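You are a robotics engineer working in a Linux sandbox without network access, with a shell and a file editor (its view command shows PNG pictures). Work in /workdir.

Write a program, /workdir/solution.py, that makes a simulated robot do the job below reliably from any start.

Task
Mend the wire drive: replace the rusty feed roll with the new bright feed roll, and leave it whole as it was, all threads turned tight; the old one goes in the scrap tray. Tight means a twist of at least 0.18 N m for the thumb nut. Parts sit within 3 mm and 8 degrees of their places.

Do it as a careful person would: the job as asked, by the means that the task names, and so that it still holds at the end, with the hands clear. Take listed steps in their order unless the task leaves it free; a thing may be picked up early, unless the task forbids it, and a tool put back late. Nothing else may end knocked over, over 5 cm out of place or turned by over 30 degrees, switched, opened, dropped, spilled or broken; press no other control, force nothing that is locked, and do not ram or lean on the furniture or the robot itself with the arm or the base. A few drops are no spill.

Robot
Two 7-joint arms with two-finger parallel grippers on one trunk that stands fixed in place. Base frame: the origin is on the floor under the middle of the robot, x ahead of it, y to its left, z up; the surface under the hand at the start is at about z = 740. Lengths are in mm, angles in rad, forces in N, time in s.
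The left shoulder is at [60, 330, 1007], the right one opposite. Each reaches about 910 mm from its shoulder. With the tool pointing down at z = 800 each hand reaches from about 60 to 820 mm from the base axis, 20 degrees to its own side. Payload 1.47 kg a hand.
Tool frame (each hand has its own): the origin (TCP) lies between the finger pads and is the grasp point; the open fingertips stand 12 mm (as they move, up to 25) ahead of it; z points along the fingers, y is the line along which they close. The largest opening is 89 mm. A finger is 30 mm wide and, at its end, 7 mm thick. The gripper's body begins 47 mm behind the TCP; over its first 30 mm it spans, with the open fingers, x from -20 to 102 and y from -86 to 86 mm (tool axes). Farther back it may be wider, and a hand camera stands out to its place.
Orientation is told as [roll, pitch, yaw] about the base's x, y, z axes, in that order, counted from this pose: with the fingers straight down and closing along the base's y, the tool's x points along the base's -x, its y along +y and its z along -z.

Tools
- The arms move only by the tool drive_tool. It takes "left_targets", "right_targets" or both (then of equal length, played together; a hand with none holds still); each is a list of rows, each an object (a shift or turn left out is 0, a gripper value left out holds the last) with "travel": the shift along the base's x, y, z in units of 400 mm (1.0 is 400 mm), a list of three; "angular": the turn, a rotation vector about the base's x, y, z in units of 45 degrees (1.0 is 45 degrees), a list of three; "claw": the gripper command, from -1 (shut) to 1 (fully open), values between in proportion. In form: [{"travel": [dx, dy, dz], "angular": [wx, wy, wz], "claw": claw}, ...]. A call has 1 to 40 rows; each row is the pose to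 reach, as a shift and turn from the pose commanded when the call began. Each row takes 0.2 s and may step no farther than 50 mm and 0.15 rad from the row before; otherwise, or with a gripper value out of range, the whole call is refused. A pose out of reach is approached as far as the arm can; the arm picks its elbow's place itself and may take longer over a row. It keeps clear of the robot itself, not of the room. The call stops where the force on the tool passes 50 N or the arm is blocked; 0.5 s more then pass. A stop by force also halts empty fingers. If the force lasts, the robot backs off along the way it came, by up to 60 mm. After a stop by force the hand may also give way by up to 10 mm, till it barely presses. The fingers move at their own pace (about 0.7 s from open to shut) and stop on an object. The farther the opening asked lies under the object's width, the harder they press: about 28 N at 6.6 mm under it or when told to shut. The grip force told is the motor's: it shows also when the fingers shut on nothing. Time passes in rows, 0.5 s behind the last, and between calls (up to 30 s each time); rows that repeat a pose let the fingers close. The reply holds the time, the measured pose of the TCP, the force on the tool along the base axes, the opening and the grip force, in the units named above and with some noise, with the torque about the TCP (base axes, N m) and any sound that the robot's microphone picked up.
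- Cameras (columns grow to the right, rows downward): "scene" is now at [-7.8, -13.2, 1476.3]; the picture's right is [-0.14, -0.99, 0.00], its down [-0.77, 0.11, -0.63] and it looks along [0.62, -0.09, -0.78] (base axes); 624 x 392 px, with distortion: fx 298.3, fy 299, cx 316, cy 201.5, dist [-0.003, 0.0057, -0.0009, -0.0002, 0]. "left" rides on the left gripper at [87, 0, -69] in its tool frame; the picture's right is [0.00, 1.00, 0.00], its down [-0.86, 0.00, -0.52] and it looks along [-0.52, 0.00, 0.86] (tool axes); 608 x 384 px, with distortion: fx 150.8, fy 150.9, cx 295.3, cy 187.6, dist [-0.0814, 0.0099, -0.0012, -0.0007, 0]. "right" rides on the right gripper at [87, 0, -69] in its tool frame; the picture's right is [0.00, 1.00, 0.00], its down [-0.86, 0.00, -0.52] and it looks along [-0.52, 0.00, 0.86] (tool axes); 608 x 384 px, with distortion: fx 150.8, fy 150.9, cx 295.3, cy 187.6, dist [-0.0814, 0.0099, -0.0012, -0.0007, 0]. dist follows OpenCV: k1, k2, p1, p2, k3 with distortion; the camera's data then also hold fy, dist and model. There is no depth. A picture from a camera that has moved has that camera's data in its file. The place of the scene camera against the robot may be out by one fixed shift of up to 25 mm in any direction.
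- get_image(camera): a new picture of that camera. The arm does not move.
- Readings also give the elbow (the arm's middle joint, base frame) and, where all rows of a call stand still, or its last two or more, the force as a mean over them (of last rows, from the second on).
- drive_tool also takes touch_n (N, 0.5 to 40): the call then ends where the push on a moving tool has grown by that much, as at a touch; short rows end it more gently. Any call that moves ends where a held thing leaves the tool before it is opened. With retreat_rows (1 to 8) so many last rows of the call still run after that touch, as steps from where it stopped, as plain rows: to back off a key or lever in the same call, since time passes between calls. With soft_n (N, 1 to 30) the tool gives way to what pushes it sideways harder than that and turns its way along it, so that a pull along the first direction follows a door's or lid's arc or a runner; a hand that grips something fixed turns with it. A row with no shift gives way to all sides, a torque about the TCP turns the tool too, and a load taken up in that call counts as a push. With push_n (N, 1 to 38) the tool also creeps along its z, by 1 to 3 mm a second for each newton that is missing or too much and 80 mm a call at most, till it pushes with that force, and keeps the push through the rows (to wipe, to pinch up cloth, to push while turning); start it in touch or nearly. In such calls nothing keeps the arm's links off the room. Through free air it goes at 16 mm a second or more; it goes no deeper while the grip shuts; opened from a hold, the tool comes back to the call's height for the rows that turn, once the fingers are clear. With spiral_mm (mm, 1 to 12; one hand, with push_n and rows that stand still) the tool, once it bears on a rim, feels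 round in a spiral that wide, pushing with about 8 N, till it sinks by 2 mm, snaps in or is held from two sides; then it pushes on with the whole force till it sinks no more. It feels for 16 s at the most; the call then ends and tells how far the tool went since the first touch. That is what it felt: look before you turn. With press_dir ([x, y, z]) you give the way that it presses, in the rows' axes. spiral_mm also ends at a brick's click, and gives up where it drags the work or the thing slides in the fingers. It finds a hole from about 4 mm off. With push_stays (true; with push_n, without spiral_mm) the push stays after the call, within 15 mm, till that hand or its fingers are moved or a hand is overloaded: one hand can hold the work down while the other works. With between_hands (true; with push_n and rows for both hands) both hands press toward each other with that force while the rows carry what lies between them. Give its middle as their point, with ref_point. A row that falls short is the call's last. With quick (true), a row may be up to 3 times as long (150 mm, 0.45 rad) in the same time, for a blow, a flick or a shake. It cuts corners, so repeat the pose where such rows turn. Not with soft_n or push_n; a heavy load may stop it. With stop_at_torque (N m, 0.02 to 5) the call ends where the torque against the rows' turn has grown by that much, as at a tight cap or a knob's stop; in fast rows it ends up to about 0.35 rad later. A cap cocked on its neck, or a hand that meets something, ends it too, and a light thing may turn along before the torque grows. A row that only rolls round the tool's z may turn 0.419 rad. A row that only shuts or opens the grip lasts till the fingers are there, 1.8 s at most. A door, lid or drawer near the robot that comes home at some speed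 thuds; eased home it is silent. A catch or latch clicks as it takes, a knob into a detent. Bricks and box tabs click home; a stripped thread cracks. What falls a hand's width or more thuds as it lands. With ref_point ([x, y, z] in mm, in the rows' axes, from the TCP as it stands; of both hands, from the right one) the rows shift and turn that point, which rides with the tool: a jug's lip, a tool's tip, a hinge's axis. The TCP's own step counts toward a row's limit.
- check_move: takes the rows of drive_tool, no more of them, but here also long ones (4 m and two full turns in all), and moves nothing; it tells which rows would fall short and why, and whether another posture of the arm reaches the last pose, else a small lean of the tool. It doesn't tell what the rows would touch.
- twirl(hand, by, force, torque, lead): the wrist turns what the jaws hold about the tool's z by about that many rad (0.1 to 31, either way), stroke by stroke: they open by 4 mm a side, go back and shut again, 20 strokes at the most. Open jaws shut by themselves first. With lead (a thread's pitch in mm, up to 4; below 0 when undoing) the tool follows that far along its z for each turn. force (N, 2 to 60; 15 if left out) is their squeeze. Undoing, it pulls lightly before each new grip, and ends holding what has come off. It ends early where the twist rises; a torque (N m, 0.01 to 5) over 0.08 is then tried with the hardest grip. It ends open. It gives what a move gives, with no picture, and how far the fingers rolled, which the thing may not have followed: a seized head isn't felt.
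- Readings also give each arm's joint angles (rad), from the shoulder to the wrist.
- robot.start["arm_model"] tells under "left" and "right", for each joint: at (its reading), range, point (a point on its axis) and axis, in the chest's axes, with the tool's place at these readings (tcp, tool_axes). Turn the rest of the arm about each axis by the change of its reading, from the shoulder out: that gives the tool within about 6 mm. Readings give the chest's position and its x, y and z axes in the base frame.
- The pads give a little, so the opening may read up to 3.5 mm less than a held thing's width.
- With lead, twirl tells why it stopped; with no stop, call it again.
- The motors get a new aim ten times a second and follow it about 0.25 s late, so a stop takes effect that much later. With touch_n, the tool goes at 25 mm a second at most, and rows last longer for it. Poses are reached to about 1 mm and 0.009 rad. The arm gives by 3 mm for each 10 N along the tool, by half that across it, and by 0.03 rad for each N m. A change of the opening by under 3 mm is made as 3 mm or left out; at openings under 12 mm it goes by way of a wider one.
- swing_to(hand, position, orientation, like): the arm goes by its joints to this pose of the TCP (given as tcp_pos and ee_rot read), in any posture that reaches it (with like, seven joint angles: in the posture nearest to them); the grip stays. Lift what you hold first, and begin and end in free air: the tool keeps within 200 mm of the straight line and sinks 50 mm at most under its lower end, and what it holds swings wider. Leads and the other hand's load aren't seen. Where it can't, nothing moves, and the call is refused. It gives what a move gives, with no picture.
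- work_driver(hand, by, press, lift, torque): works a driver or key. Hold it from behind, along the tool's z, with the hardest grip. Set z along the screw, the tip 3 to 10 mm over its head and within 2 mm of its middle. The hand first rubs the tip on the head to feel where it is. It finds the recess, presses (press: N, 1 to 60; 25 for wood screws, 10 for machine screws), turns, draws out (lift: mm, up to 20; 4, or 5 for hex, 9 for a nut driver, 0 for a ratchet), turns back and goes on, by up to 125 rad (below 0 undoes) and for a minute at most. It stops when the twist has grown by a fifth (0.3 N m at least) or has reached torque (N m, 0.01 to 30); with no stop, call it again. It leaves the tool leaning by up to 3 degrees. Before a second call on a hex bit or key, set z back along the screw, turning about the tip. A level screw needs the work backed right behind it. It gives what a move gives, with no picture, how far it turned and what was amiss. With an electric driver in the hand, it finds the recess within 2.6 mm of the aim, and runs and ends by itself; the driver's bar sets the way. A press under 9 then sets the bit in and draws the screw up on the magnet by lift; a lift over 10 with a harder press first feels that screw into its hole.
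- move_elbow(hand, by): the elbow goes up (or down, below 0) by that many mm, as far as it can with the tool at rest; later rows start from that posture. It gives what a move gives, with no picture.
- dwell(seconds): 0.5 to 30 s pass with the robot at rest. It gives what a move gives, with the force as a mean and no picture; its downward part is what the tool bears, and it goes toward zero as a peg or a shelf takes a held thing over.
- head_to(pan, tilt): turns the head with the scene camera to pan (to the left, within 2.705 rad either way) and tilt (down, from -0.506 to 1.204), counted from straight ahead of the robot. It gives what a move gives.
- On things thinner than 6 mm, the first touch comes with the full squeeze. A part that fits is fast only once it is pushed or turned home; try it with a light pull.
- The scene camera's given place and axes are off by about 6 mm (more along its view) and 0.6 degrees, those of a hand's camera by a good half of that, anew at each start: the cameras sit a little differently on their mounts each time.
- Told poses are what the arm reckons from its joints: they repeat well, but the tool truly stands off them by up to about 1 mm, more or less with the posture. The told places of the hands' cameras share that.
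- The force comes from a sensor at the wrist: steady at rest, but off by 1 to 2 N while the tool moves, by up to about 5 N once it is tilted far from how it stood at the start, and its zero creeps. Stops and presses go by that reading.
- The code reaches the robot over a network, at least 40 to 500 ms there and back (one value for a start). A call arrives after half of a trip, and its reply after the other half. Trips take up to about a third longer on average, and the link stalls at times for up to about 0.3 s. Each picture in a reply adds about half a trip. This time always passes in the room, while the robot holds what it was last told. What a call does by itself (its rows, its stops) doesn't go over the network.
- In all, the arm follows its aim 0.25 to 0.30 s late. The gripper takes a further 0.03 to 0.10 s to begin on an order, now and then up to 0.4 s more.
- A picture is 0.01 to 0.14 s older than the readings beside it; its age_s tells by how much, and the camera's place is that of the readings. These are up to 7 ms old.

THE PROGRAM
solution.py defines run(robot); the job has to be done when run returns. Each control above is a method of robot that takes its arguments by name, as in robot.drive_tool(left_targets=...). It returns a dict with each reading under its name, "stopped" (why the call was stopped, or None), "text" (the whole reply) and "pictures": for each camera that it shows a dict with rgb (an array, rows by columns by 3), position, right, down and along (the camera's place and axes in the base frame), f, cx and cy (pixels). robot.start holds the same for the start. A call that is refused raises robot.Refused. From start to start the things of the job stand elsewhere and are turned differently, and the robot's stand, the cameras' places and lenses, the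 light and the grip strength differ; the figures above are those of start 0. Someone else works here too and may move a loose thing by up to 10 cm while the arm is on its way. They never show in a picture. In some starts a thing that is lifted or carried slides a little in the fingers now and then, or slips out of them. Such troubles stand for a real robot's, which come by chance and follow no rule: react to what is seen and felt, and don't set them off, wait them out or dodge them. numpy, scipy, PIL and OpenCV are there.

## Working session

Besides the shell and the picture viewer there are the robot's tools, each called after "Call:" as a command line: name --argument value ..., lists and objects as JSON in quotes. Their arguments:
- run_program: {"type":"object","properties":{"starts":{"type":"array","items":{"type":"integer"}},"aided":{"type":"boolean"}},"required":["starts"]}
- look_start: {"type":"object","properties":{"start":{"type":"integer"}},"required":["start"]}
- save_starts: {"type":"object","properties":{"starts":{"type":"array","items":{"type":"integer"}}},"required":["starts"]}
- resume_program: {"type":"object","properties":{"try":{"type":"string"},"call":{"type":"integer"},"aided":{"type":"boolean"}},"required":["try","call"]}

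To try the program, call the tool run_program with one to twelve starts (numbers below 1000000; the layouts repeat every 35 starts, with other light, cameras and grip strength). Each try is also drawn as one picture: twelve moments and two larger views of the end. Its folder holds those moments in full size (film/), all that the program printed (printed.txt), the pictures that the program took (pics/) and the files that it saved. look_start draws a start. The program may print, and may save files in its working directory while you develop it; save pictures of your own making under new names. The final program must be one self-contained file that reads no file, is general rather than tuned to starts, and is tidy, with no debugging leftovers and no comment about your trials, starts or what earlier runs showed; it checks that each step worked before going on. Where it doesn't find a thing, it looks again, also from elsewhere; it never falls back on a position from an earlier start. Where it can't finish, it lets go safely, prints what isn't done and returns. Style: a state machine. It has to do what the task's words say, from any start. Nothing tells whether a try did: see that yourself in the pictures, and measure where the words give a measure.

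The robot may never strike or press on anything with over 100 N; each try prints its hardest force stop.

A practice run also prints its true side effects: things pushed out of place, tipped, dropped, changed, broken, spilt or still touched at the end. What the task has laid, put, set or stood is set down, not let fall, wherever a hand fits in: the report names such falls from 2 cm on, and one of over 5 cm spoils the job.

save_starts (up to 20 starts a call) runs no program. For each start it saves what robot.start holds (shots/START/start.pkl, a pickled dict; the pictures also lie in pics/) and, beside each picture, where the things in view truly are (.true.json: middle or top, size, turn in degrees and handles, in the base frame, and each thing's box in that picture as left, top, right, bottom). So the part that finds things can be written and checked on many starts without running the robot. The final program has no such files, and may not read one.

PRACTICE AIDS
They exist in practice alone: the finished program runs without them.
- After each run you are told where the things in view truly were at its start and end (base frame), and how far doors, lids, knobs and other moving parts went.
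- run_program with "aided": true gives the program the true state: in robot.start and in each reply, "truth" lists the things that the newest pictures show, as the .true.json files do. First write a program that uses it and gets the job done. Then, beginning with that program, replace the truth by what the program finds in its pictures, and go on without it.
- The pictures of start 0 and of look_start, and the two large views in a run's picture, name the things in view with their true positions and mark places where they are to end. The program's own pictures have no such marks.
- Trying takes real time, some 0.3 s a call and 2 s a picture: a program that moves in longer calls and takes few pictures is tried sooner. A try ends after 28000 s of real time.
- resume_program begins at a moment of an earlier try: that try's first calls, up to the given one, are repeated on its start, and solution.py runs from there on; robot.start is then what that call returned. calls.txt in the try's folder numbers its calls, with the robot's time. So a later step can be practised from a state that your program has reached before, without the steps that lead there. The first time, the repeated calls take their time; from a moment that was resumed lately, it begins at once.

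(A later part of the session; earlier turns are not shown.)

```bash
cd /workdir; cat src/d_job.py
```

```text
# -------------------------------------------------------------------------------------- the job

PITCH = 1.25 / (2 * np.pi)      # of the nuts' thread, for each rad
TIGHT = 0.30                    # N m aimed at
TIGHT_ENOUGH = 0.22             # N m: what the task asks, and the sensor's noise
LOOK_HEIGHT = 55                # above the grasp, for the last look at a part
PORCH = -125                    # x in front of the drive where parts are raised and lowered
TRIES = 5                       # for each step


class State(Enum):
    LOCATE = auto()
    SURVEY = auto()
    NEXT = auto()
    UNSCREW = auto()
    TAKE_OFF = auto()
    FIND = auto()
    SEARCH = auto()
    PICK = auto()
    LAY = auto()
    SCRAP = auto()
    SEAT = auto()
    SCREW = auto()
    SNAP = auto()
    RECOVER = auto()
    FINISH = auto()
    END = auto()


class Job:
    """The state machine. Each state is the method of its name, which returns the next state."""

    def __init__(self, robot):
        self.link = Link(robot)
        self.hands = [Hand(self.link, 'left'), Hand(self.link, 'right')]
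        self.worker = self.hand = self.hands[0]     # the hand that works on the drive, and the one in use
        self.drive = self.tray = None               # their poses
        self.guard = Part('finger guard', GUARD, (GUARD_X, 0))
        self.nuts = [Part(f'{side} thumb nut', NUT, (0, y)) for side, y in zip(('left', 'right'), AXLES)]
        self.parts = [self.guard, *self.nuts]
        self.steps = []                             # (part, where it has to go) still to do
        self.bad_spots = []
        self.felt_axles = {}
        self.failures = 0

    def run(self):
        state = State.LOCATE
        while state is not State.END:
            try:
                state = getattr(self, state.name.lower())()
            except Trouble as trouble:
                print(f'{state.name}: {trouble}')
                self.failures += 1
                if isinstance(trouble, Dropped):
                    part, self.hand.load = self.hand.load, None
                    part.place, part.pose = Place.TABLE, np.append(self.hand.position[:2], part.pose[2])
                if state is State.FINISH or self.failures > 2 * TRIES:
                    state = State.END
                else:
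                    state = State.RECOVER
        self.report()

    # What the states share.

    @property
    def part(self):
        return self.steps[0][0]

    def home(self, part):
        """The pose of a part's place on the drive."""
        return np.append(self.drive[:2] + turned(part.home, self.drive[2]), self.drive[2])

    def obstacles(self, but=None):
        """All that stands on the table in front of the leaflet."""
        boxes = [box.at(self.drive, TABLE) for box in DRIVE_BODY] + [TRAY.at(self.tray, TABLE)]
        if self.guard.place is Place.DRIVE:
            boxes.append(GUARD.body.at(self.home(self.guard), TABLE + GUARD.seat))
        return boxes + [part.kind.body.at(part.pose, TABLE)
                        for part in self.parts if part.place is Place.TABLE and part is not but]

    def surroundings(self, but=None):
        return self.obstacles(but) + [box.at(self.drive, TABLE) for box in LEAFLET]

    def travel(self, point, z, yaw, opening=None):
        """Take the hand in use over all that is in its way to a point, and there to a height.

        A load is kept low. The wrist turns at the end that is farther from the leaflet.
        """
        hand, point = self.hand, np.array(point[:2], float)
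        start, end = np.append(hand.aim[:2], hand.yaw), np.append(point, yaw)
        if gap(start, end) > 15 or abs(yaw - hand.yaw) > 0.2:
            boxes, cruise = hand_boxes(max(hand.width, opening or 0)), TABLE + 85
            if hand.load:
                boxes += (hand.load.kind.body.at([0, 0, QUARTER], -hand.load.kind.hang),)
                cruise = TABLE + hand.load.kind.hang + 25
            on_the_way = np.clip(yaw - hand.yaw, *np.array([-0.14, 0.14]) * (2 + gap(start, end) / 45))
            legs = [start, start, end, end]
            if start[0] < end[0]:
                legs[1] = np.append(start[:2], yaw - on_the_way)
            else:
                legs[2] = np.append(point, hand.yaw + on_the_way)
            obstacles = self.obstacles()
            cruise = max(cruise, *(passing_height(boxes, a, b, obstacles) for a, b in zip(legs, legs[1:])))
            if hand.aim[2] < cruise - 3 or hand.lean.any() or (hand.load and hand.aim[2] > max(cruise, z) + 15):
                hand.go(hand.within_reach(start, cruise if hand.load else max(cruise, hand.aim[2])))
            hand.roll_to(legs[1][2])
            hand.go(hand.within_reach(end, cruise if hand.load else max(cruise, z)), legs[2][2], opening,
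                    step=30 if hand.load else 45)
            hand.roll_to(yaw)
        if np.linalg.norm(np.append(point, z) - hand.aim) > 0.5 or abs(yaw - hand.yaw) > 1e-3 \
                or (opening and abs(opening - hand.width) > 3):
            hand.go(np.append(point, z), yaw, opening)

    def use(self, hand):
        if hand is not self.hand:
            self.withdraw()
            self.hand = hand

    def withdraw(self):
        """Take the hand in use clear of the work and park it."""
        hand = self.hand
        if not hand.parked:
            self.travel((420, 280 * hand.side), 960, hand.side * QUARTER)
            hand.park()

    def hand_for(self, point, wanted):
        """The wanted hand if it reaches the point easily, else the one that reaches it best."""
        if wanted.spare_reach(point) > 20:
            return wanted
        return max(self.hands, key=lambda hand: hand.spare_reach(point))

    def hand_for_goal(self):
        return self.hand_for(self.tray, self.worker) if self.steps[0][1] is Place.TRAY else self.worker

    def grasp_yaw(self, part):
        """The yaw at which the hand in use has the most room to take a part from the table."""
        hand, kind = self.hand, part.kind
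        usual = hand.side * QUARTER
        if kind.round:
            yaws = usual + np.arange(-12, 13) * np.pi / 12
        else:
            yaws = part.pose[2] + usual + np.arange(-2, 3) * np.pi
        obstacles = self.surroundings(but=part)

        def merit(yaw):
            boxes = [box.at([*part.pose[:2], yaw], TABLE + kind.hang) for box in hand_boxes(kind.opening)]
            return min(clearance(boxes, obstacles), 15) - 2 * abs(yaw - usual)
        return max((yaw for yaw in yaws if hand.can_turn_to(yaw, part.pose)), key=merit)

    def free_spot(self, part, hands, yaw):
        """The free pose in front of the drive that is nearest to the hand and that all these hands reach."""
        obstacles, kind = self.obstacles(but=part) + self.bad_spots, part.kind
        spots = self.drive[:2] + turned(grid((-230, 0), (120, 380), 15).reshape(-1, 2), self.drive[2])
        yaws = {yaw, *(self.drive[2] + hand.side * QUARTER for hand in hands)}
        for spot in sorted(spots, key=lambda spot: gap(spot, self.hand.aim)):
            pose = np.append(spot, self.drive[2])
            if not all(30 < hand.spare_reach(spot) < 430 for hand in hands):
                continue
            if clearance([kind.body.at(pose, TABLE)], obstacles) < 55:
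                continue
            if clearance([box.at([*spot, yaw], TABLE + kind.hang)
                          for box in hand_boxes(kind.opening) for yaw in yaws], obstacles) > 15:
                return pose
        raise Trouble(f'there is no free spot for the {part.name}')

    def bring(self, pose, z, yaw):
        """Take the held part's middle over a pose; it passes to and from the drive by its front."""
        hand, deck = self.hand, DECK.at(self.drive)
        point = pose[:2] - turned([hand.load_offset, 0], yaw)
        leaving, entering = deck.distance(hand.aim) < 0, deck.distance(point) < 0
        if leaving != entering:
            porch = self.drive[:2] + turned([PORCH, hand.load.home[1]], self.drive[2])
            self.travel(porch, hand.aim[2] if leaving else z, hand.yaw if leaving else yaw)
        self.travel(point, z, yaw)

    def sightings(self, view, part, centre, half):
        """Where a view shows a part of this kind on the table, other than its twin: (score, pose)."""
        kind = part.kind
        yaws = (0.0,) if kind.round else part.pose[2] + np.arange(-6, 6) * np.pi / 12
        found = detect(view, kind.blobs, centre, half, TABLE, yaws, self.surroundings(but=part))
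        return [(score, pose) for score, pose in found if score > 0.7]

    def over_part(self, part):
        """Lower the open hand round a part that is on the drive."""
        hand, kind, home = self.hand, part.kind, self.home(part)
        z = TABLE + kind.seat + kind.hang
        self.travel(home, TABLE + max(kind.seat + kind.body.top, 116) + 34, home[2] + hand.side * QUARTER, kind.opening)
        hand.steady(home)
        if hand.feel_to(z, 6) and hand.position[2] > z + 2:
            raise Trouble(f'the fingers met something above the {part.name}')

    def lift_off(self, part):
        kind = part.kind
        self.hand.load_offset, part.pose = 0.0, self.home(part)
        if self.hand.feel_to(TABLE + kind.seat + kind.hang + kind.entry + 6, 15):
            self.hand.feel_to(TABLE + kind.seat + kind.hang, 4)
            self.hand.release(Place.DRIVE)
            raise Trouble(f'the {part.name} does not come off')
        return State.NEXT

    def nut_holds(self):
        """Whether the held nut resists a light pull."""
        hand = self.hand
        start, idle = hand.aim, hand.push
        hand.line(start + [0, 0, 3.5], rest=3)
        holds = idle - hand.push > 2.5 and hand.position[2] < start[2] + 2.5
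        hand.line(start)
        return holds

    def regrip(self, yaw):
        """Open, turn the wrist to a yaw, and shut on the nut again."""
        hand, nut = self.hand, self.part
        hand.release(Place.DRIVE)
        if hand.lean.any():
            hand.line(hand.aim, lean=np.zeros(2))
        hand.roll_to(yaw)
        hand.grasp(nut)

    def settle_drive(self):
        """Correct the drive's pose by where its axles have been felt."""
        if len(self.felt_axles) == 2:
            left, right = (self.felt_axles[nut] for nut in self.nuts)
            self.drive = np.append((left + right) / 2, np.arctan2(right[0] - left[0], left[1] - right[1]))

    def tighten(self):
        """Turn the held nut on in small steps while its twist grows. Returns the greatest twist."""
        hand, twists = self.hand, []
        self.regrip(np.mean(hand.wrist_limits()))
        idle = hand.reading('ft_torque')[2]
        while len(twists) < 14 and sum(twist >= TIGHT for twist in twists) < 2:
            hand.drive([row(turn=-0.08)], turn=-0.08)
            twists.append(hand.reading('ft_torque')[2] - idle)
        return max(twists)

    # The states.

    def locate(self):
        """Find the drive and the tray roughly, with the scene camera."""
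        self.link.call('dwell', seconds=0.5)
        for hand in self.hands:
            hand.park()
        self.drive = self.tray = None
        for aim in (None, (0, 0.85), (-0.4, 0.85), (0.4, 0.85), (0, 1.1)):
            if aim:
                self.link.call('head_to', pan=aim[0], tilt=aim[1])
            view = View(self.link.picture('scene'))
            drives = detect(view, DRIVE_BLOBS, (600, 0), (300, 450), TABLE, np.arange(-5, 6) / 10, step=4)
            trays = detect(view, TRAY_BLOBS, (550, 0), (330, 600), TABLE, step=4)
            if drives and drives[0][0] > 0.8:
                self.drive = drives[0][1]
            if trays and trays[0][0] > 0.8:
                self.tray = trays[0][1]
            if self.drive is not None and self.tray is not None:
                self.worker = self.hand = max(self.hands, key=lambda hand: hand.spare_reach(self.drive))
                return State.SURVEY
        raise Trouble('the drive or the scrap tray is not to be seen')

    def survey(self):
        """Look at the drive from all sides: its exact pose, which roll is rusty, where the new one lies."""
        hand, side = self.hand, self.hand.side
        self.travel(self.drive[:2] + [-75, 60 * side], 955, self.drive[2] + 0.3 * side, 89)
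        views = [hand.look()]
        drives = detect(views[0], DRIVE_BLOBS, self.drive, (90, 90), TABLE, self.drive[2] + np.arange(-6, 7) / 25)
        if not drives or drives[0][0] < 0.8:
            raise Trouble('the hand camera does not see the drive')
        self.drive = drives[0][1]
        for quarters, x, y in ((0.1, -60, -40), (1, -8, 0), (2, -8, 0), (3, -8, 0)):
            self.travel(self.drive[:2] + turned([x, y * side], self.drive[2]), TABLE + 190,
                        self.drive[2] + quarters * side * QUARTER)
            views.append(hand.look())
        self.drive, hand.mount, quality = calibrate(views, self.drive)
        if quality < 0.7:
            raise Trouble('the pictures of the drive do not agree')

        def rustiness(y):
            front = lifted(self.drive[:2] + turned(grid((-17, y), (1, 7), 1), self.drive[2]), TABLE + 77)
            return sum(view.channel('rust', front).mean() for view in views[:2])
        sound_y, rusty_y = sorted(AXLES, key=rustiness)
        if rustiness(rusty_y) < 0.1 + 2 * rustiness(sound_y):
            raise Trouble('neither roll looks rusty')
        bridge, spacer = Part('axle bridge', BRIDGE, (0, 0)), Part('spacer', SPACER, (0, rusty_y))
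        rusty, new = Part('rusty roll', RUSTY_ROLL, (0, rusty_y)), Part('new roll', BRIGHT_ROLL, (0, rusty_y))
        cover = [self.guard, *self.nuts, bridge, spacer]
        self.parts = [*cover, rusty, new]
        seen = [entry for view in views for entry in self.sightings(view, new, (540, self.drive[1]), (280, 480))]
        new.place, new.pose = Place.TABLE, max(seen, key=lambda entry: entry[0])[1]
        self.steps = ([(part, Place.TABLE) for part in cover] + [(rusty, Place.TRAY)]
                      + [(part, Place.DRIVE) for part in [new, *reversed(cover)]])
        self.failures = 0
        return State.NEXT

    def next(self):
        """Decide what the first open step needs now."""
        part, goal = self.steps[0]
        if part.place is goal:
            print(f'{part.name}: to the {goal.name.lower()}, done')
            self.steps.pop(0)
            self.failures = 0
            return State.NEXT if self.steps else State.FINISH
        if part.place is Place.DRIVE:
            self.use(self.worker)
            return State.UNSCREW if part.kind is NUT else State.TAKE_OFF
        if part.place is Place.TABLE:
            return State.FIND
        if goal is Place.TABLE or self.hand is not self.hand_for_goal():
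            return State.LAY
        return State.SCRAP if goal is Place.TRAY else State.SEAT

    def take_off(self):
        self.over_part(self.part)
        self.hand.grasp(self.part)
        return self.lift_off(self.part)

    def unscrew(self):
        """Centre on a nut by two grips at right angles, turn it until it is free, and lift it off."""
        hand, nut = self.hand, self.part
        self.over_part(nut)
        hand.grasp(nut)
        first, across = hand.position[:2], turned([0, 1], hand.yaw)
        self.regrip(hand.yaw + hand.side * QUARTER)
        axle = hand.position[:2] + across * np.dot(first - hand.position[:2], across)
        self.felt_axles[nut] = axle
        self.settle_drive()
        hand.line(np.append(axle, hand.aim[2]))
        for _ in range(14):
            low, high = hand.wrist_limits()
            self.regrip(low)
            rise = (high - low) * PITCH
            rows = turning_rows(high - low, rise)
            hand.drive(rows + rows[-1:] * 2, (0, 0, rise), high - low)
            if not self.nut_holds():
                return self.lift_off(nut)
        hand.release(Place.DRIVE)
        raise Trouble(f'the {nut.name} does not come loose')

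    def find(self):
        """Look at a part on the table from close above, following it if it has been moved."""
        part = self.part
        for _ in range(5):
            self.use(self.hand_for(part.pose, self.hand_for_goal()))
            hand, yaw = self.hand, self.grasp_yaw(part)
            self.travel(part.pose, TABLE + part.kind.hang + LOOK_HEIGHT, yaw, part.kind.opening)
            view = hand.look()
            seen = self.sightings(view, part, part.pose, (130, 130))
            if not seen:
                break
            nearest = min(seen, key=lambda entry: gap(entry[1], part.pose) - 100 * entry[0])[1]
            pose, quality = measure(view, part.kind, nearest, TABLE)
            moved = gap(pose, part.pose) > 12 or (not part.kind.round and abs(pose[2] - part.pose[2]) > 0.12)
            if gap(pose, part.pose) > 1.5 or (not part.kind.round and abs(pose[2] - part.pose[2]) > 0.03):
                part.pose = pose
            if not moved:
                if quality < 0.5:
                    break
                return State.PICK
        return State.SEARCH

    def search(self):
        self.failures = 99
        raise Trouble(f'the {self.part.name} is not to be found')

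    def pick(self):
        hand, part = self.hand, self.part
        kind, z = part.kind, TABLE + part.kind.hang
        yaw = hand.yaw if kind.round else hand.yaw + wrapped(part.pose[2] + QUARTER - hand.yaw, np.pi)
        self.travel(part.pose, TABLE + kind.body.top + 32, yaw)
        if hand.feel_to(z, 5) and hand.position[2] > z + 2:
            raise Trouble(f'the fingers met something above the {part.name}')
        hand.grasp(part)
        hand.load_offset = turned(part.pose[:2] - hand.position[:2], -yaw)[0]
        return State.NEXT

    def lay(self):
        """Set the held part down on the table, within the reach of the hand that takes it next."""
        hand, part = self.hand, self.part
        yaw = self.drive[2] + hand.side * QUARTER
        if part.kind.round:
            yaw = np.clip(yaw, hand.yaw - 0.6, hand.yaw + 0.6)
        pose = self.free_spot(part, {hand, self.hand_for_goal()}, yaw)
        z = TABLE + part.kind.hang
        self.bring(pose, z + 25, yaw)
        if not hand.feel_to(z - 8, 3) or hand.position[2] > z + 8:
            self.bad_spots.append(disc(30, 0, 15).at(pose, TABLE))
            raise Trouble(f'the {part.name} did not meet the table where it should')
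        part.pose = np.append(hand.position[:2] + turned([hand.load_offset, 0], yaw), pose[2])
        hand.release(Place.TABLE)
        return State.NEXT

    def scrap(self):
        """Set the held roll down in the middle of the tray."""
        hand = self.hand
        yaw, z = hand.side * QUARTER, TABLE + TRAY_FLOOR + self.part.kind.hang
        for _ in range(4):
            self.bring(self.tray, TABLE + 160, yaw)
            trays = detect(hand.look(), TRAY_BLOBS, self.tray, (150, 150), TABLE, np.arange(-3, 3) * np.pi / 6, step=3)
            if not trays or trays[0][0] < 0.7:
                break
            moved, self.tray = gap(trays[0][1], self.tray), trays[0][1]
            if self.hand_for_goal() is not hand:
                return State.NEXT
            if moved < 20:
                self.bring(self.tray, z + 35, yaw)
                if not hand.feel_to(z - 8, 3) or hand.position[2] > z + 10:
                    raise Trouble('the roll did not meet the floor of the tray')
                hand.release(Place.TRAY)
                return State.NEXT
        raise Trouble('the scrap tray is not where it was')

    def seat(self):
        """Lower the held part onto its axle or pins, feeling round where it bears on them."""
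        hand, part = self.hand, self.part
        kind, home = part.kind, self.home(part)
        z = TABLE + kind.seat + kind.hang
        self.bring(home, z + kind.entry + 10, home[2] + hand.side * QUARTER)
        if kind is NUT:
            z += 7.5
        hand.steady(home[:2] - turned([hand.load_offset, 0], hand.yaw))
        for _ in range(3):
            hand.feel_to(z - 6, 4)
            if hand.position[2] < z + 2.2:
                break
            hand.press(7, spiral_mm=5)
        if hand.position[2] > z + 2.2:
            raise Trouble(f'the {part.name} does not go into place')
        if kind is NUT:
            return State.SCREW
        if kind is GUARD:
            return State.SNAP
        hand.release(Place.DRIVE)
        return State.NEXT

    def screw(self):
        """Start the seated nut on its thread, run it down and tighten it."""
        hand, nut = self.hand, self.part
        for _ in range(3):
            low, high = hand.wrist_limits()
            hand.roll_to(high)
            hand.press(4, turning_rows(low - high), low - high)
            if self.nut_holds():
                break
        else:
            raise Trouble(f'the {nut.name} does not take its thread')
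        hand.line(np.append(self.felt_axles[nut], hand.aim[2]))
        for _ in range(14):
            low, high = hand.wrist_limits()
            self.regrip(high)
            sink = (low - high) * PITCH
            if hand.drive(turning_rows(low - high, sink), (0, 0, sink), low - high, stop_at_torque=0.15):
                twist = self.tighten()
                if twist >= TIGHT_ENOUGH:
                    print(f'{nut.name}: tightened with {twist:.2f} N m')
                    hand.release(Place.DRIVE)
                    return State.NEXT
        raise Trouble(f'the {nut.name} does not get tight')

    def snap(self):
        """Press the seated guard until it snaps onto its pins."""
        hand = self.hand
        for force in (30, 34, 38):
            if 'snap' in hand.press(force):
                hand.release(Place.DRIVE)
                return State.NEXT
            hand.grip(GUARD.opening)
            hand.grip(0)
        raise Trouble('the guard does not snap home')

    def recover(self):
        """Get the hand free after a trouble, to try the step again or to give up."""
        if not self.steps:
            return State.LOCATE if self.failures < TRIES else State.FINISH
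        self.hand.feel_to(max(self.hand.aim[2], TABLE + 180), 20)
        if self.part.place is Place.TABLE and clearance([self.part.kind.body.at(self.part.pose, TABLE)], self.obstacles(self.part)) < 10:
            self.hand.look()
            return State.FINISH
        if self.hand.load:
            return State.LAY
        return State.NEXT if self.failures < TRIES else State.FINISH

    def finish(self):
        if self.drive is not None:
            self.withdraw()
        return State.END

    def report(self):
        if len(self.parts) < 4:
            print('Not done: the drive was not found, and nothing was touched.')
        for part, goal in self.steps:
            print(f'Not done: {part.name} to the {goal.name.lower()}.')


def run(robot):
    Job(robot).run()
```

```bash
cd /workdir; cat spy.py; cat dv.py; cat solution.py; cat t10.py
```

```text
"""development wrapper: logs every call, keeps readings and truth of each picture"""
import pickle, numpy as np, time, traceback, cv2
STD=('clock','left_','right_','chest ','head pan')
np.set_printoptions(precision=2,suppress=True,linewidth=200)
class Spy:
    def __init__(s,robot):
        s.r=robot; s.start=robot.start; s.Refused=robot.Refused; s.n=0; s.shots=[]; s.last=robot.start; s.log=open('log.txt','w'); s.job=None; s.state=''; s.hook=None
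    def say(s,*a): print(*a,file=s.log,flush=True)
    def __getattr__(s,name):
        def f(**k):
            if s.hook: k=s.hook(name,k) or k
            try: r=getattr(s.r,name)(**k)
            except s.Refused as e:
                s.say('REFUSED',name,e); raise
            s.n+=1
            if name=='get_image':
                h=k['camera']; H=[x for x in s.job.hands if x.name==h]
                s.truth=r.get('truth')
                s.shots.append(dict(n=s.n,cam=h,state=s.state,pic={a:b for a,b in r['pictures'][h].items() if a!='rgb'},png=cv2.imencode('.png',r['pictures'][h]['rgb'])[1],truth=r.get('truth'),read={a:b for a,b in s.last.items() if a not in('pictures','truth')},
                    mount=H[0].mount if H else None,offs=list(H[0].camera_offsets) if H else None,drive=s.job.drive,tray=s.job.tray,part=s.job.steps[0][0].name if s.job.steps else None))
                s.say(s.n,'PIC',h,len(s.shots)-1)
                if r.get('truth') and s.job.steps:
                    key=s.job.part.name.split()[-1]
                    s.say('     T',[(o['name'][:6],o.get('centre'),o['yaw'],o.get('tilt')) for o in r['truth'] if key in o['name']])
                return r
            if 'left_tcp_pos' in r: s.last=r
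            h=k.get('hand') or ('left' if 'left_targets' in k else 'right'); rows=k.get(h+'_targets')
            what=name
            if rows:
                e=rows[-1]; what='%2dr d%s a%.2f%s'%(len(rows),np.round(np.array(e['travel'])*400,1),e['angular'][2]*np.pi/4,' c%.0f'%((e['claw']+1)*44.4) if 'claw' in e else '')
                what+=''.join(' %s=%s'%(a,b) for a,b in k.items() if 'targets' not in a)
            ex=[l for l in r['text'].split('\n') if not l.startswith(STD) and 'joints allow' not in l]
            ex=' | '.join(ex).replace('the force on the tool changed by as much as was asked; the commanded pose now lies on the row\'s line, as far along as the tool got','TOUCH')
            if 'left_tcp_pos' in r: s.say(s.n,h[0].upper(),'t%.0f'%r['clock'],what,'->',r[h+'_tcp_pos'],r[h+'_ee_rot'],'F',r[h+'_wrist_force'],'Tz',r[h+'_ft_torque'][2],'w',r[h+'_width'],'j7 %.1f'%r[h+'_joint angles'][6],ex[:400])
            return r
        return f
def make(core,robot):
    spy=Spy(robot); job=core.Job(spy); spy.job=job
    core.print=lambda *a: spy.say('>>',*a)
    def wrap(name):
        fn=getattr(job,name)
        def g():
            spy.state=name
            if name!='next': spy.say('##',name.upper(),job.steps[0][0].name if job.steps else '')
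            try: out=fn()
            except core.Trouble as e:
                spy.say('!! TROUBLE',e); print('!!',spy.n,name,e); raise
            if name=='survey': spy.say('   drive',job.drive,'mount',job.hand.mount[:3],job.hand.mount[3:]*57.3,'new',job.parts[-1].pose,'rusty',job.parts[-1].home)
            if name=='find': spy.say('   pose',job.part.pose)
            if name=='pick': spy.say('   offset %.2f'%job.hand.load_offset)
            if name=='unscrew': spy.say('   felt',list(job.felt_axles.values()),'drive',job.drive)
            return out
        setattr(job,name,g)
    for st in core.State:
        if st.name!='END': wrap(st.name.lower())
    return spy,job
def run(core,robot,prepare=None):
    spy,job=make(core,robot)
    if prepare: prepare(spy,job)
    try: job.run(); print('left:',len(job.steps))
    except Exception:
        spy.say(traceback.format_exc()); raise
    finally: pickle.dump(spy.shots,open('shots.pkl','wb'))
"""offline views from a run's shots"""
import pickle,glob,numpy as np,cv2,importlib,sys
sys.path.insert(0,'/workdir')
import core
from core import *
np.set_printoptions(precision=2,suppress=True,linewidth=200)
def load(run):
    sh=pickle.load(open(glob.glob(f'/workdir/runs/{run}/shots.pkl')[0],'rb'))
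    for s in sh: s['run']=run
    return sh
def view(s,mount=None):
    pic=dict(s['pic']); pic['rgb']=cv2.imdecode(s['png'],1)
    if s['cam']=='scene': return View(pic)
    class L: readings=s['read']
    h=Hand(L,s['cam']); h.mount=s['mount'] if mount is None else mount
    h.camera_offsets=list(s['offs'])+[pic['position']-(h.position+h.rotation@[87,0,-69])]
    return View(pic,h)
def img(s): return cv2.imdecode(s['png'],1)[...,::-1].copy()
def sheet(ims,name,cols=2,labels=None):
    H=max(i.shape[0] for i in ims); W=max(i.shape[1] for i in ims)
    o=np.zeros((H*-(-len(ims)//cols),W*cols,3),np.uint8)
    for k,im in enumerate(ims):
        im=np.ascontiguousarray(im)
        if labels: cv2.putText(im,str(labels[k]),(5,16),0,.5,(0,255,255),1)
        o[k//cols*H:k//cols*H+im.shape[0],k%cols*W:k%cols*W+im.shape[1]]=im
    cv2.imwrite(f'/workdir/v/{name}.png',o)
def crop(s,point,half=50,scale=4,v=None):
    v=v or view(s); u=v.project(np.array(point,float)); im=cv2.getRectSubPix(img(s),(2*half,2*half),(float(u[0]),float(u[1])))
    im=cv2.resize(im,None,fx=scale,fy=scale,interpolation=cv2.INTER_CUBIC)
    return im[::-1,::-1] if s['cam']!='scene' else im
import sys; sys.path.insert(0,'/workdir')
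import core, spy
def run(robot): spy.run(core,robot)
# 643c885ac4c3d4f1b96c4201e2c73d2f  core.py
from dv import *
for r in sorted(glob.glob('runs/019_*')):
    sh=load(r.split('/')[1])
    R=np.array([o['centre'] for s in sh for o in s['truth'] if 'bright' in o['name'] and o['centre'][2]<760][-1])
    d=sh[-1]['drive']; tr=sh[-1]['tray']; m={s['cam']:s['mount'] for s in sh}
    scr=[b.at(d,TABLE) for b in DRIVE_BODY+LEAFLET]+[TRAY.at(tr,TABLE),GUARD.body.at(d+[-8,0,0],840)]
    out=[]
    for s in sh[1:]:
        v=view(s,m[s['cam']])
        f=detect(v,BRIGHT_ROLL.blobs,(540,d[1]),(280,450),TABLE,screens=scr)
        t=[x for x in f if gap(x[1],R)<12]; n=[x for x in f if gap(x[1],R)>=12]
        e=''
        if t and s['state']=='low':
            p,q=measure(v,BRIGHT_ROLL,t[0][1],TABLE); e='(%.1f q%.1f)'%(gap(p,R),q)
        out.append('%s[%s%s%s]'%(s['state'][:2],'%.1f'%t[0][0] if t else '-',e,''.join('|%.1f'%x[0] for x in n[:2])))
    s=sh[1]; v=view(s); f=detect(v,DRIVE_BLOBS,s['drive'],(90,90),TABLE,s['drive'][2]+np.arange(-6,7)/25)
    s=[s for s in sh if s['state']=='tray'][0]; v=view(s); g=detect(v,TRAY_BLOBS,tr,(150,150),TABLE,np.arange(-3,3)*np.pi/6,step=3)
    p,q=fit([view(s,m[s['cam']])],lambda x:[[('red',TRAY.at(x,TABLE))]],g[0][1],np.array([10,10,.3]),(8,4,2))
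    g0=detect(view(sh[0]),TRAY_BLOBS,(550,0),(330,600),TABLE,step=4)
    print(r[-2:],' '.join(out),'\n    drive %.1f'%f[0][0],f[0][1]-d,'tray %.1f'%g[0][0],g[0][1]-d-[-30,-260,0],p-d-[-30,-260,0],'%.1f'%q,[round(x[0],1) for x in g0[:2]])
```

```bash
cd /workdir; ls runs | tail -40 | tr '\n' ' '; echo; grep -n -A14 "## TAKE_OFF finger" runs/018_start1/log.txt | cut -c1-230; grep -n -A22 "## SEAT right thumb" runs/018_start1/log.txt | cut -c1-250; grep -n -A12 "## SNAP" runs/018_start1/log.txt | cut -c1-250
```

```text
006_start0 007_start0 008_start0 009_start0 010_start0 011_start0 012_start0 013_start12 014_start1 014_start10 014_start14 014_start19 014_start24 014_start25 014_start3 014_start33 015_start0 015_start12 015_start14 015_start3 016_start3 017_start3 018_start1 018_start10 018_start12 018_start14 018_start24 018_start3 019_start36 019_start39 019_start41 019_start44 019_start45 019_start47 019_start49 019_start52 019_start55 019_start59 019_start63 019_start66 
22:## TAKE_OFF finger guard
23-19 L t34  4r d[-0.  8. -2.] a-0.30 c36 -> [660.1, 99.9, 927.7] [0.002, 0.0, -1.876] F [0.0, -0.3, 0.2] Tz 0.01 w 35.5 j7 1.4 
24-20 L t37  8r d[0. 0. 0.] a-2.84 -> [660.2, 99.6, 927.6] [0.004, -0.001, 1.571] F [-0.3, -0.2, 0.2] Tz 0.02 w 35.5 j7 -1.2 
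25-21 L t38  2r d[ 0. -0. -4.] a-0.00 c36 -> [660.0, 99.7, 924.2] [0.003, -0.002, 1.575] F [-0.1, -0.1, 0.1] Tz 0.01 w 35.5 j7 -1.2 
26-22 L t41  7r d[  0.    0.  -25.5] a0.00 touch_n=6 -> [660.0, 99.4, 898.2] [0.003, -0.002, 1.575] F [-0.4, 0.0, 0.1] Tz 0.01 w 35.5 j7 -1.2 
27-23 L t42  1r d[0. 0. 0.] a0.00 c0 -> [660.0, 99.5, 898.2] [0.003, -0.002, 1.575] F [-0.4, 0.1, 0.5] Tz 0.0 w 16.0 j7 -1.2 
28-24 L t44  6r d[ 0.  0. 21.] a0.00 touch_n=15 -> [660.2, 100.2, 920.0] [0.003, -0.002, 1.575] F [-0.2, 0.0, -0.8] Tz 0.0 w 16.0 j7 -1.2 heard: pop
29-## LAY finger guard
30-25 L t46  2r d[ 0.  0. 12.] a0.00 -> [660.0, 100.0, 931.7] [0.003, -0.002, 1.575] F [-0.1, -0.1, -0.8] Tz 0.01 w 16.0 j7 -1.2 
31-26 L t48  5r d[-117.   -0.    0.] a0.00 -> [542.5, 99.9, 931.0] [0.003, -0.002, 1.575] F [-0.3, 0.6, -1.0] Tz 0.01 w 16.0 j7 -1.1 
32-27 L t49  2r d[  0.  -0. -12.] a0.00 -> [542.7, 99.9, 919.0] [0.003, -0.002, 1.575] F [-0.1, -0.3, -0.7] Tz 0.02 w 16.0 j7 -1.1 
33-28 L t51  4r d[  0.   0. -96.] a0.00 -> [542.7, 99.9, 823.2] [0.003, -0.002, 1.575] F [-0.4, 0.0, -0.7] Tz 0.01 w 16.0 j7 -1.2 
34-29 L t53  3r d[-30. -45.   0.] a0.00 -> [513.1, 54.8, 823.5] [0.003, -0.002, 1.575] F [0.1, 0.0, -0.9] Tz 0.02 w 16.0 j7 -1.0 
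35-30 L t56  9r d[  0.   0. -33.] a0.00 touch_n=3 -> [513.5, 55.2, 798.0] [0.003, -0.002, 1.575] F [-0.4, 0.6, 0.5] Tz 0.04 w 16.0 j7 -1.0 stopped in row 9 (left hand): TOUCH
36-31 L t57  1r d[0. 0. 0.] a0.00 c36 -> [513.6, 55.2, 798.1] [0.003, -0.002, 1.575] F [-0.1, 0.4, 0.1] Tz 0.0 w 35.8 j7 -1.0 
330:## SEAT right thumb nut
331-274 L t561  3r d[ 0.  0. 62.] a0.00 -> [529.7, -110.6, 831.3] [0.003, -0.002, 1.572] F [-0.9, 0.0, 0.0] Tz 0.01 w 26.9 j7 -0.7 
332-275 L t564  7r d[ 13.7 177.    0. ] a0.01 -> [543.5, 66.6, 831.4] [0.002, -0.002, 1.575] F [-0.7, 0.0, 0.2] Tz 0.0 w 26.9 j7 -1.0 
333-276 L t565  3r d[ 0.  0. 64.] a0.00 -> [543.3, 65.7, 895.5] [0.003, -0.002, 1.575] F [-0.4, 0.3, -0.2] Tz 0.01 w 26.9 j7 -1.0 
334-277 L t567  2r d[ 0. -0.  7.] a0.00 -> [543.2, 66.1, 902.3] [0.002, -0.002, 1.572] F [-0.6, 0.2, -0.1] Tz 0.01 w 26.9 j7 -1.0 
335-278 L t569  6r d[125.    0.4   0. ] a0.00 -> [668.1, 66.5, 902.3] [-0.002, -0.002, 1.574] F [-0.6, 0.1, 0.0] Tz 0.01 w 26.9 j7 -1.1 
336-279 L t571  2r d[ 0. -0. -7.] a0.00 -> [668.7, 66.3, 894.7] [-0.002, -0.002, 1.574] F [-0.8, 0.1, 0.0] Tz 0.01 w 26.9 j7 -1.1 
337-280 L t573  5r d[  0.    0.  -19.5] a0.00 touch_n=4 -> [668.5, 66.5, 884.1] [0.0, -0.004, 1.574] F [-0.7, 0.1, 0.3] Tz 0.01 w 26.9 j7 -1.1 stopped in row 5 (left hand): TOUCH
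338-281 L t590  3r d[0. 0. 0.] a0.00 push_n=7 spiral_mm=5 -> [667.7, 66.6, 881.1] [-0.005, 0.0, 1.541] F [8.0, -1.7, 4.2] Tz -0.01 w 26.2 j7 -1.1 the left tool went since the first touch: [-0.2, 0.0, -1.2]
339-282 L t592  3r d[0.  0.  2.4] a0.00 -> [667.7, 66.7, 881.1] [-0.005, 0.002, 1.541] F [9.8, -2.8, 0.9] Tz -0.01 w 26.2 j7 -1.1 
340-283 L t594  2r d[ 0.   0.  -5.6] a0.00 touch_n=4 -> [667.7, 66.7, 881.0] [-0.007, 0.002, 1.541] F [-0.1, 0.9, 0.4] Tz 0.0 w 26.2 j7 -1.1 stopped in row 2 (left hand): TOUCH
341-## SCREW right thumb nut
342-284 L t597 11r d[0. 0. 0.] a3.79 -> [668.3, 66.7, 881.3] [-0.007, -0.002, -0.965] F [2.7, 0.1, -0.5] Tz -0.37 w 26.9 j7 2.4 
343-285 L t601 14r d[0. 0. 0.] a-5.40 push_n=4 -> [668.4, 67.0, 880.3] [-0.005, -0.004, -0.068] F [1.5, 0.1, 2.8] Tz 0.04 w 26.9 j7 -2.6 
344-286 L t602  3r d[0.  0.  2.1] a0.00 -> [668.4, 67.1, 880.3] [-0.005, -0.003, -0.07] F [2.9, -0.7, 0.1] Tz 0.02 w 26.9 j7 -2.6 
345-287 L t604  4r d[0.  0.  3.5] a0.00 -> [668.4, 67.1, 880.3] [-0.007, -0.002, -0.07] F [4.7, -1.4, -4.3] Tz -0.01 w 26.9 j7 -2.6 
346-288 L t606  1r d[ 0.   0.  -3.5] a0.00 -> [668.4, 67.1, 880.3] [-0.009, -0.004, -0.07] F [2.0, 0.2, 0.3] Tz -0.01 w 26.9 j7 -2.6 
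347-289 L t607  1r d[-0.3  0.   0. ] a0.00 -> [668.4, 67.2, 880.3] [-0.011, -0.004, -0.07] F [2.2, -0.2, 0.1] Tz -0.01 w 26.9 j7 -2.6 
348-290 L t609  1r d[0. 0. 0.] a0.00 c39 -> [667.0, 66.9, 880.2] [-0.002, -0.002, -0.07] F [-0.6, 0.1, 0.3] Tz 0.0 w 38.7 j7 -2.6 
349-291 L t612 14r d[0. 0. 0.] a5.29 -> [667.2, 67.0, 880.2] [-0.007, 0.003, -1.053] F [-0.6, 0.2, 0.3] Tz 0.01 w 38.7 j7 2.4 
350-292 L t614  1r d[0. 0. 0.] a0.00 c0 -> [668.0, 67.4, 880.4] [-0.005, 0.004, -1.054] F [1.7, 0.8, 0.4] Tz 0.02 w 27.2 j7 2.4 
351-293 L t618 14r d[ 0.   0.  -1.1] a-5.40 stop_at_torque=0.15 -> [667.5, 67.2, 879.2] [-0.007, 0.004, -0.176] F [-0.4, 0.9, 0.4] Tz 0.02 w 27.2 j7 -2.7 
352-294 L t619  1r d[0. 0. 0.] a0.00 c39 -> [667.5, 66.6, 879.4] [-0.007, 0.004, -0.176] F [-0.5, 0.2, 0.3] Tz 0.0 w 39.0 j7 -2.7 
493:## SNAP finger guard
494-410 L t869  3r d[0. 0. 0.] a0.00 push_n=30 -> [660.5, 99.4, 899.6] [-0.007, 0.002, 1.573] F [-7.3, 3.5, 22.6] Tz -0.1 w 16.0 j7 -1.1 
495-411 L t870  3r d[ 0.   0.  13.4] a0.00 -> [660.2, 99.6, 899.9] [-0.009, 0.001, 1.574] F [-0.1, 0.0, 5.6] Tz -0.03 w 16.0 j7 -1.1 
496-412 L t872  3r d[0.  0.  2.8] a0.00 -> [660.3, 99.5, 899.9] [-0.007, 0.0, 1.574] F [-0.7, 0.6, 3.1] Tz -0.03 w 16.0 j7 -1.1 
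497-413 L t874  3r d[0.  0.  1.2] a0.00 -> [660.1, 99.9, 900.0] [-0.005, 0.0, 1.576] F [-0.2, 0.0, 1.2] Tz -0.01 w 16.0 j7 -1.1 
498-414 L t875  1r d[0. 0. 0.] a0.00 c36 -> [660.2, 99.8, 900.1] [-0.005, 0.0, 1.576] F [-0.3, 0.3, 0.3] Tz 0.0 w 35.8 j7 -1.1 
499-415 L t876  1r d[0. 0. 0.] a0.00 c0 -> [660.1, 99.9, 900.0] [-0.005, 0.0, 1.576] F [-0.1, 0.5, 0.4] Tz 0.0 w 16.0 j7 -1.1 
500-416 L t878  3r d[0. 0. 0.] a0.00 push_n=34 -> [660.5, 99.5, 899.6] [-0.009, 0.0, 1.572] F [-9.0, 5.2, 24.0] Tz -0.11 w 16.0 j7 -1.1 
501-417 L t880  3r d[ 0.   0.  14.8] a0.00 -> [660.1, 99.6, 899.9] [-0.011, 0.002, 1.574] F [-0.3, 0.0, 4.0] Tz -0.03 w 16.0 j7 -1.1 
502-418 L t881  3r d[0.  0.  2.2] a0.00 -> [660.3, 99.6, 899.9] [-0.009, 0.0, 1.576] F [-0.6, 0.4, 2.5] Tz -0.01 w 16.0 j7 -1.1 
503-419 L t883  3r d[0.  0.  1.3] a0.00 -> [660.3, 99.6, 900.0] [-0.007, 0.0, 1.576] F [-0.3, 0.5, 1.2] Tz -0.01 w 16.0 j7 -1.1 
504-420 L t884  1r d[0. 0. 0.] a0.00 c36 -> [660.4, 99.5, 900.0] [0.002, 0.0, 1.576] F [-0.2, 0.5, 0.4] Tz 0.0 w 35.8 j7 -1.1 
505-421 L t886  1r d[0. 0. 0.] a0.00 c0 -> [660.4, 99.6, 900.0] [0.002, 0.0, 1.576] F [-0.2, 0.6, 0.5] Tz 0.01 w 16.0 j7 -1.1 
--
542:## SNAP finger guard
543-448 L t932  3r d[0. 0. 0.] a0.00 push_n=30 -> [660.6, 99.5, 899.5] [-0.007, 0.002, 1.572] F [-7.9, 4.4, 22.6] Tz -0.11 w 16.0 j7 -1.1 
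544-449 L t933  3r d[ 0.   0.  13.6] a0.00 -> [660.2, 99.7, 899.7] [-0.007, 0.001, 1.574] F [-0.2, 0.2, 5.5] Tz -0.02 w 16.0 j7 -1.1 
545-450 L t935  3r d[0.  0.  2.9] a0.00 -> [660.4, 99.7, 899.8] [-0.005, 0.002, 1.574] F [-0.4, 0.3, 2.6] Tz -0.01 w 16.0 j7 -1.1 
546-451 L t936  3r d[0.  0.  1.1] a0.00 -> [659.6, 99.9, 899.9] [-0.005, 0.002, 1.574] F [0.7, 0.5, 0.7] Tz -0.02 w 16.0 j7 -1.1 
547-452 L t938  1r d[0. 0. 0.] a0.00 c36 -> [659.5, 99.8, 899.9] [-0.005, 0.002, 1.574] F [-0.3, 0.4, 0.2] Tz 0.0 w 35.8 j7 -1.1 
548-453 L t939  1r d[0. 0. 0.] a0.00 c0 -> [659.6, 99.9, 899.9] [-0.005, 0.002, 1.574] F [-0.4, 0.3, 0.3] Tz 0.0 w 16.0 j7 -1.1 
549-454 L t941  3r d[0. 0. 0.] a0.00 push_n=34 -> [660.3, 99.8, 899.5] [-0.009, 0.002, 1.572] F [-7.6, 3.3, 22.0] Tz -0.06 w 16.0 j7 -1.1 
550-455 L t942  3r d[ 0.   0.  13.6] a0.00 -> [660.1, 100.0, 899.7] [-0.009, 0.002, 1.574] F [-0.6, 0.0, 5.0] Tz -0.03 w 16.0 j7 -1.1 
551-456 L t944  3r d[0.  0.  2.9] a0.00 -> [660.2, 100.0, 899.8] [-0.009, 0.002, 1.574] F [-1.0, 0.6, 2.3] Tz -0.03 w 16.0 j7 -1.1 
552-457 L t946  3r d[0.  0.  1.2] a0.00 -> [659.3, 99.7, 900.2] [-0.007, 0.002, 1.574] F [0.5, 0.7, 0.7] Tz -0.02 w 16.0 j7 -1.1 
553-458 L t947  1r d[0. 0. 0.] a0.00 c36 -> [659.4, 99.6, 900.2] [0.002, 0.002, 1.574] F [0.0, 0.4, 0.2] Tz 0.0 w 35.8 j7 -1.1 
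554-459 L t949  1r d[0. 0. 0.] a0.00 c0 -> [659.5, 99.7, 900.2] [0.002, 0.002, 1.574] F [-0.2, 0.5, 0.2] Tz -0.01 w 16.0 j7 -1.1 
--
606:## SNAP finger guard
607-492 L t1004  3r d[0. 0. 0.] a0.00 push_n=30 -> [660.0, 98.7, 898.4] [-0.005, 0.0, 1.573] F [-9.5, 2.4, 20.9] Tz -0.07 w 16.0 j7 -1.1 heard: snap
608-493 L t1006  3r d[ 0.   0.  12.9] a0.00 -> [660.0, 98.7, 898.4] [-0.005, 0.0, 1.573] F [-1.5, -0.9, 3.7] Tz -0.1 w 16.0 j7 -1.1 
609-494 L t1008  3r d[0.  0.  2.1] a0.00 -> [660.0, 98.7, 898.4] [-0.003, 0.0, 1.573] F [-0.3, -2.2, 2.0] Tz -0.11 w 16.0 j7 -1.1 
610-495 L t1010  3r d[0.  0.  1.1] a0.00 -> [660.0, 98.7, 898.4] [-0.003, 0.0, 1.573] F [0.4, -2.5, 0.5] Tz -0.11 w 16.0 j7 -1.1 
611-496 L t1011  1r d[0. 0. 0.] a0.00 c36 -> [659.9, 100.1, 898.6] [-0.003, 0.0, 1.574] F [-0.2, 0.3, 0.3] Tz 0.01 w 35.8 j7 -1.1 
612->> finger guard: to the drive, done
613-## FINISH 
614-497 L t1012  2r d[ 0.  -0.  29.6] a0.00 -> [659.6, 100.0, 928.4] [-0.005, 0.002, 1.574] F [-0.4, 0.5, 0.3] Tz 0.0 w 35.8 j7 -1.1 
615-498 L t1015  8r d[-239.8  180.6   31.8] a-0.01 -> [419.5, 280.9, 959.6] [-0.003, 0.002, 1.574] F [-0.4, 0.4, 0.1] Tz 0.01 w 35.8 j7 -1.5 
616-499 L t1017 swing_to -> [330.3, 319.8, 1080.3] [-0.005, -0.002, 1.574] F [-0.2, 0.4, 0.0] Tz 0.0 w 35.8 j7 -1.5 
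```

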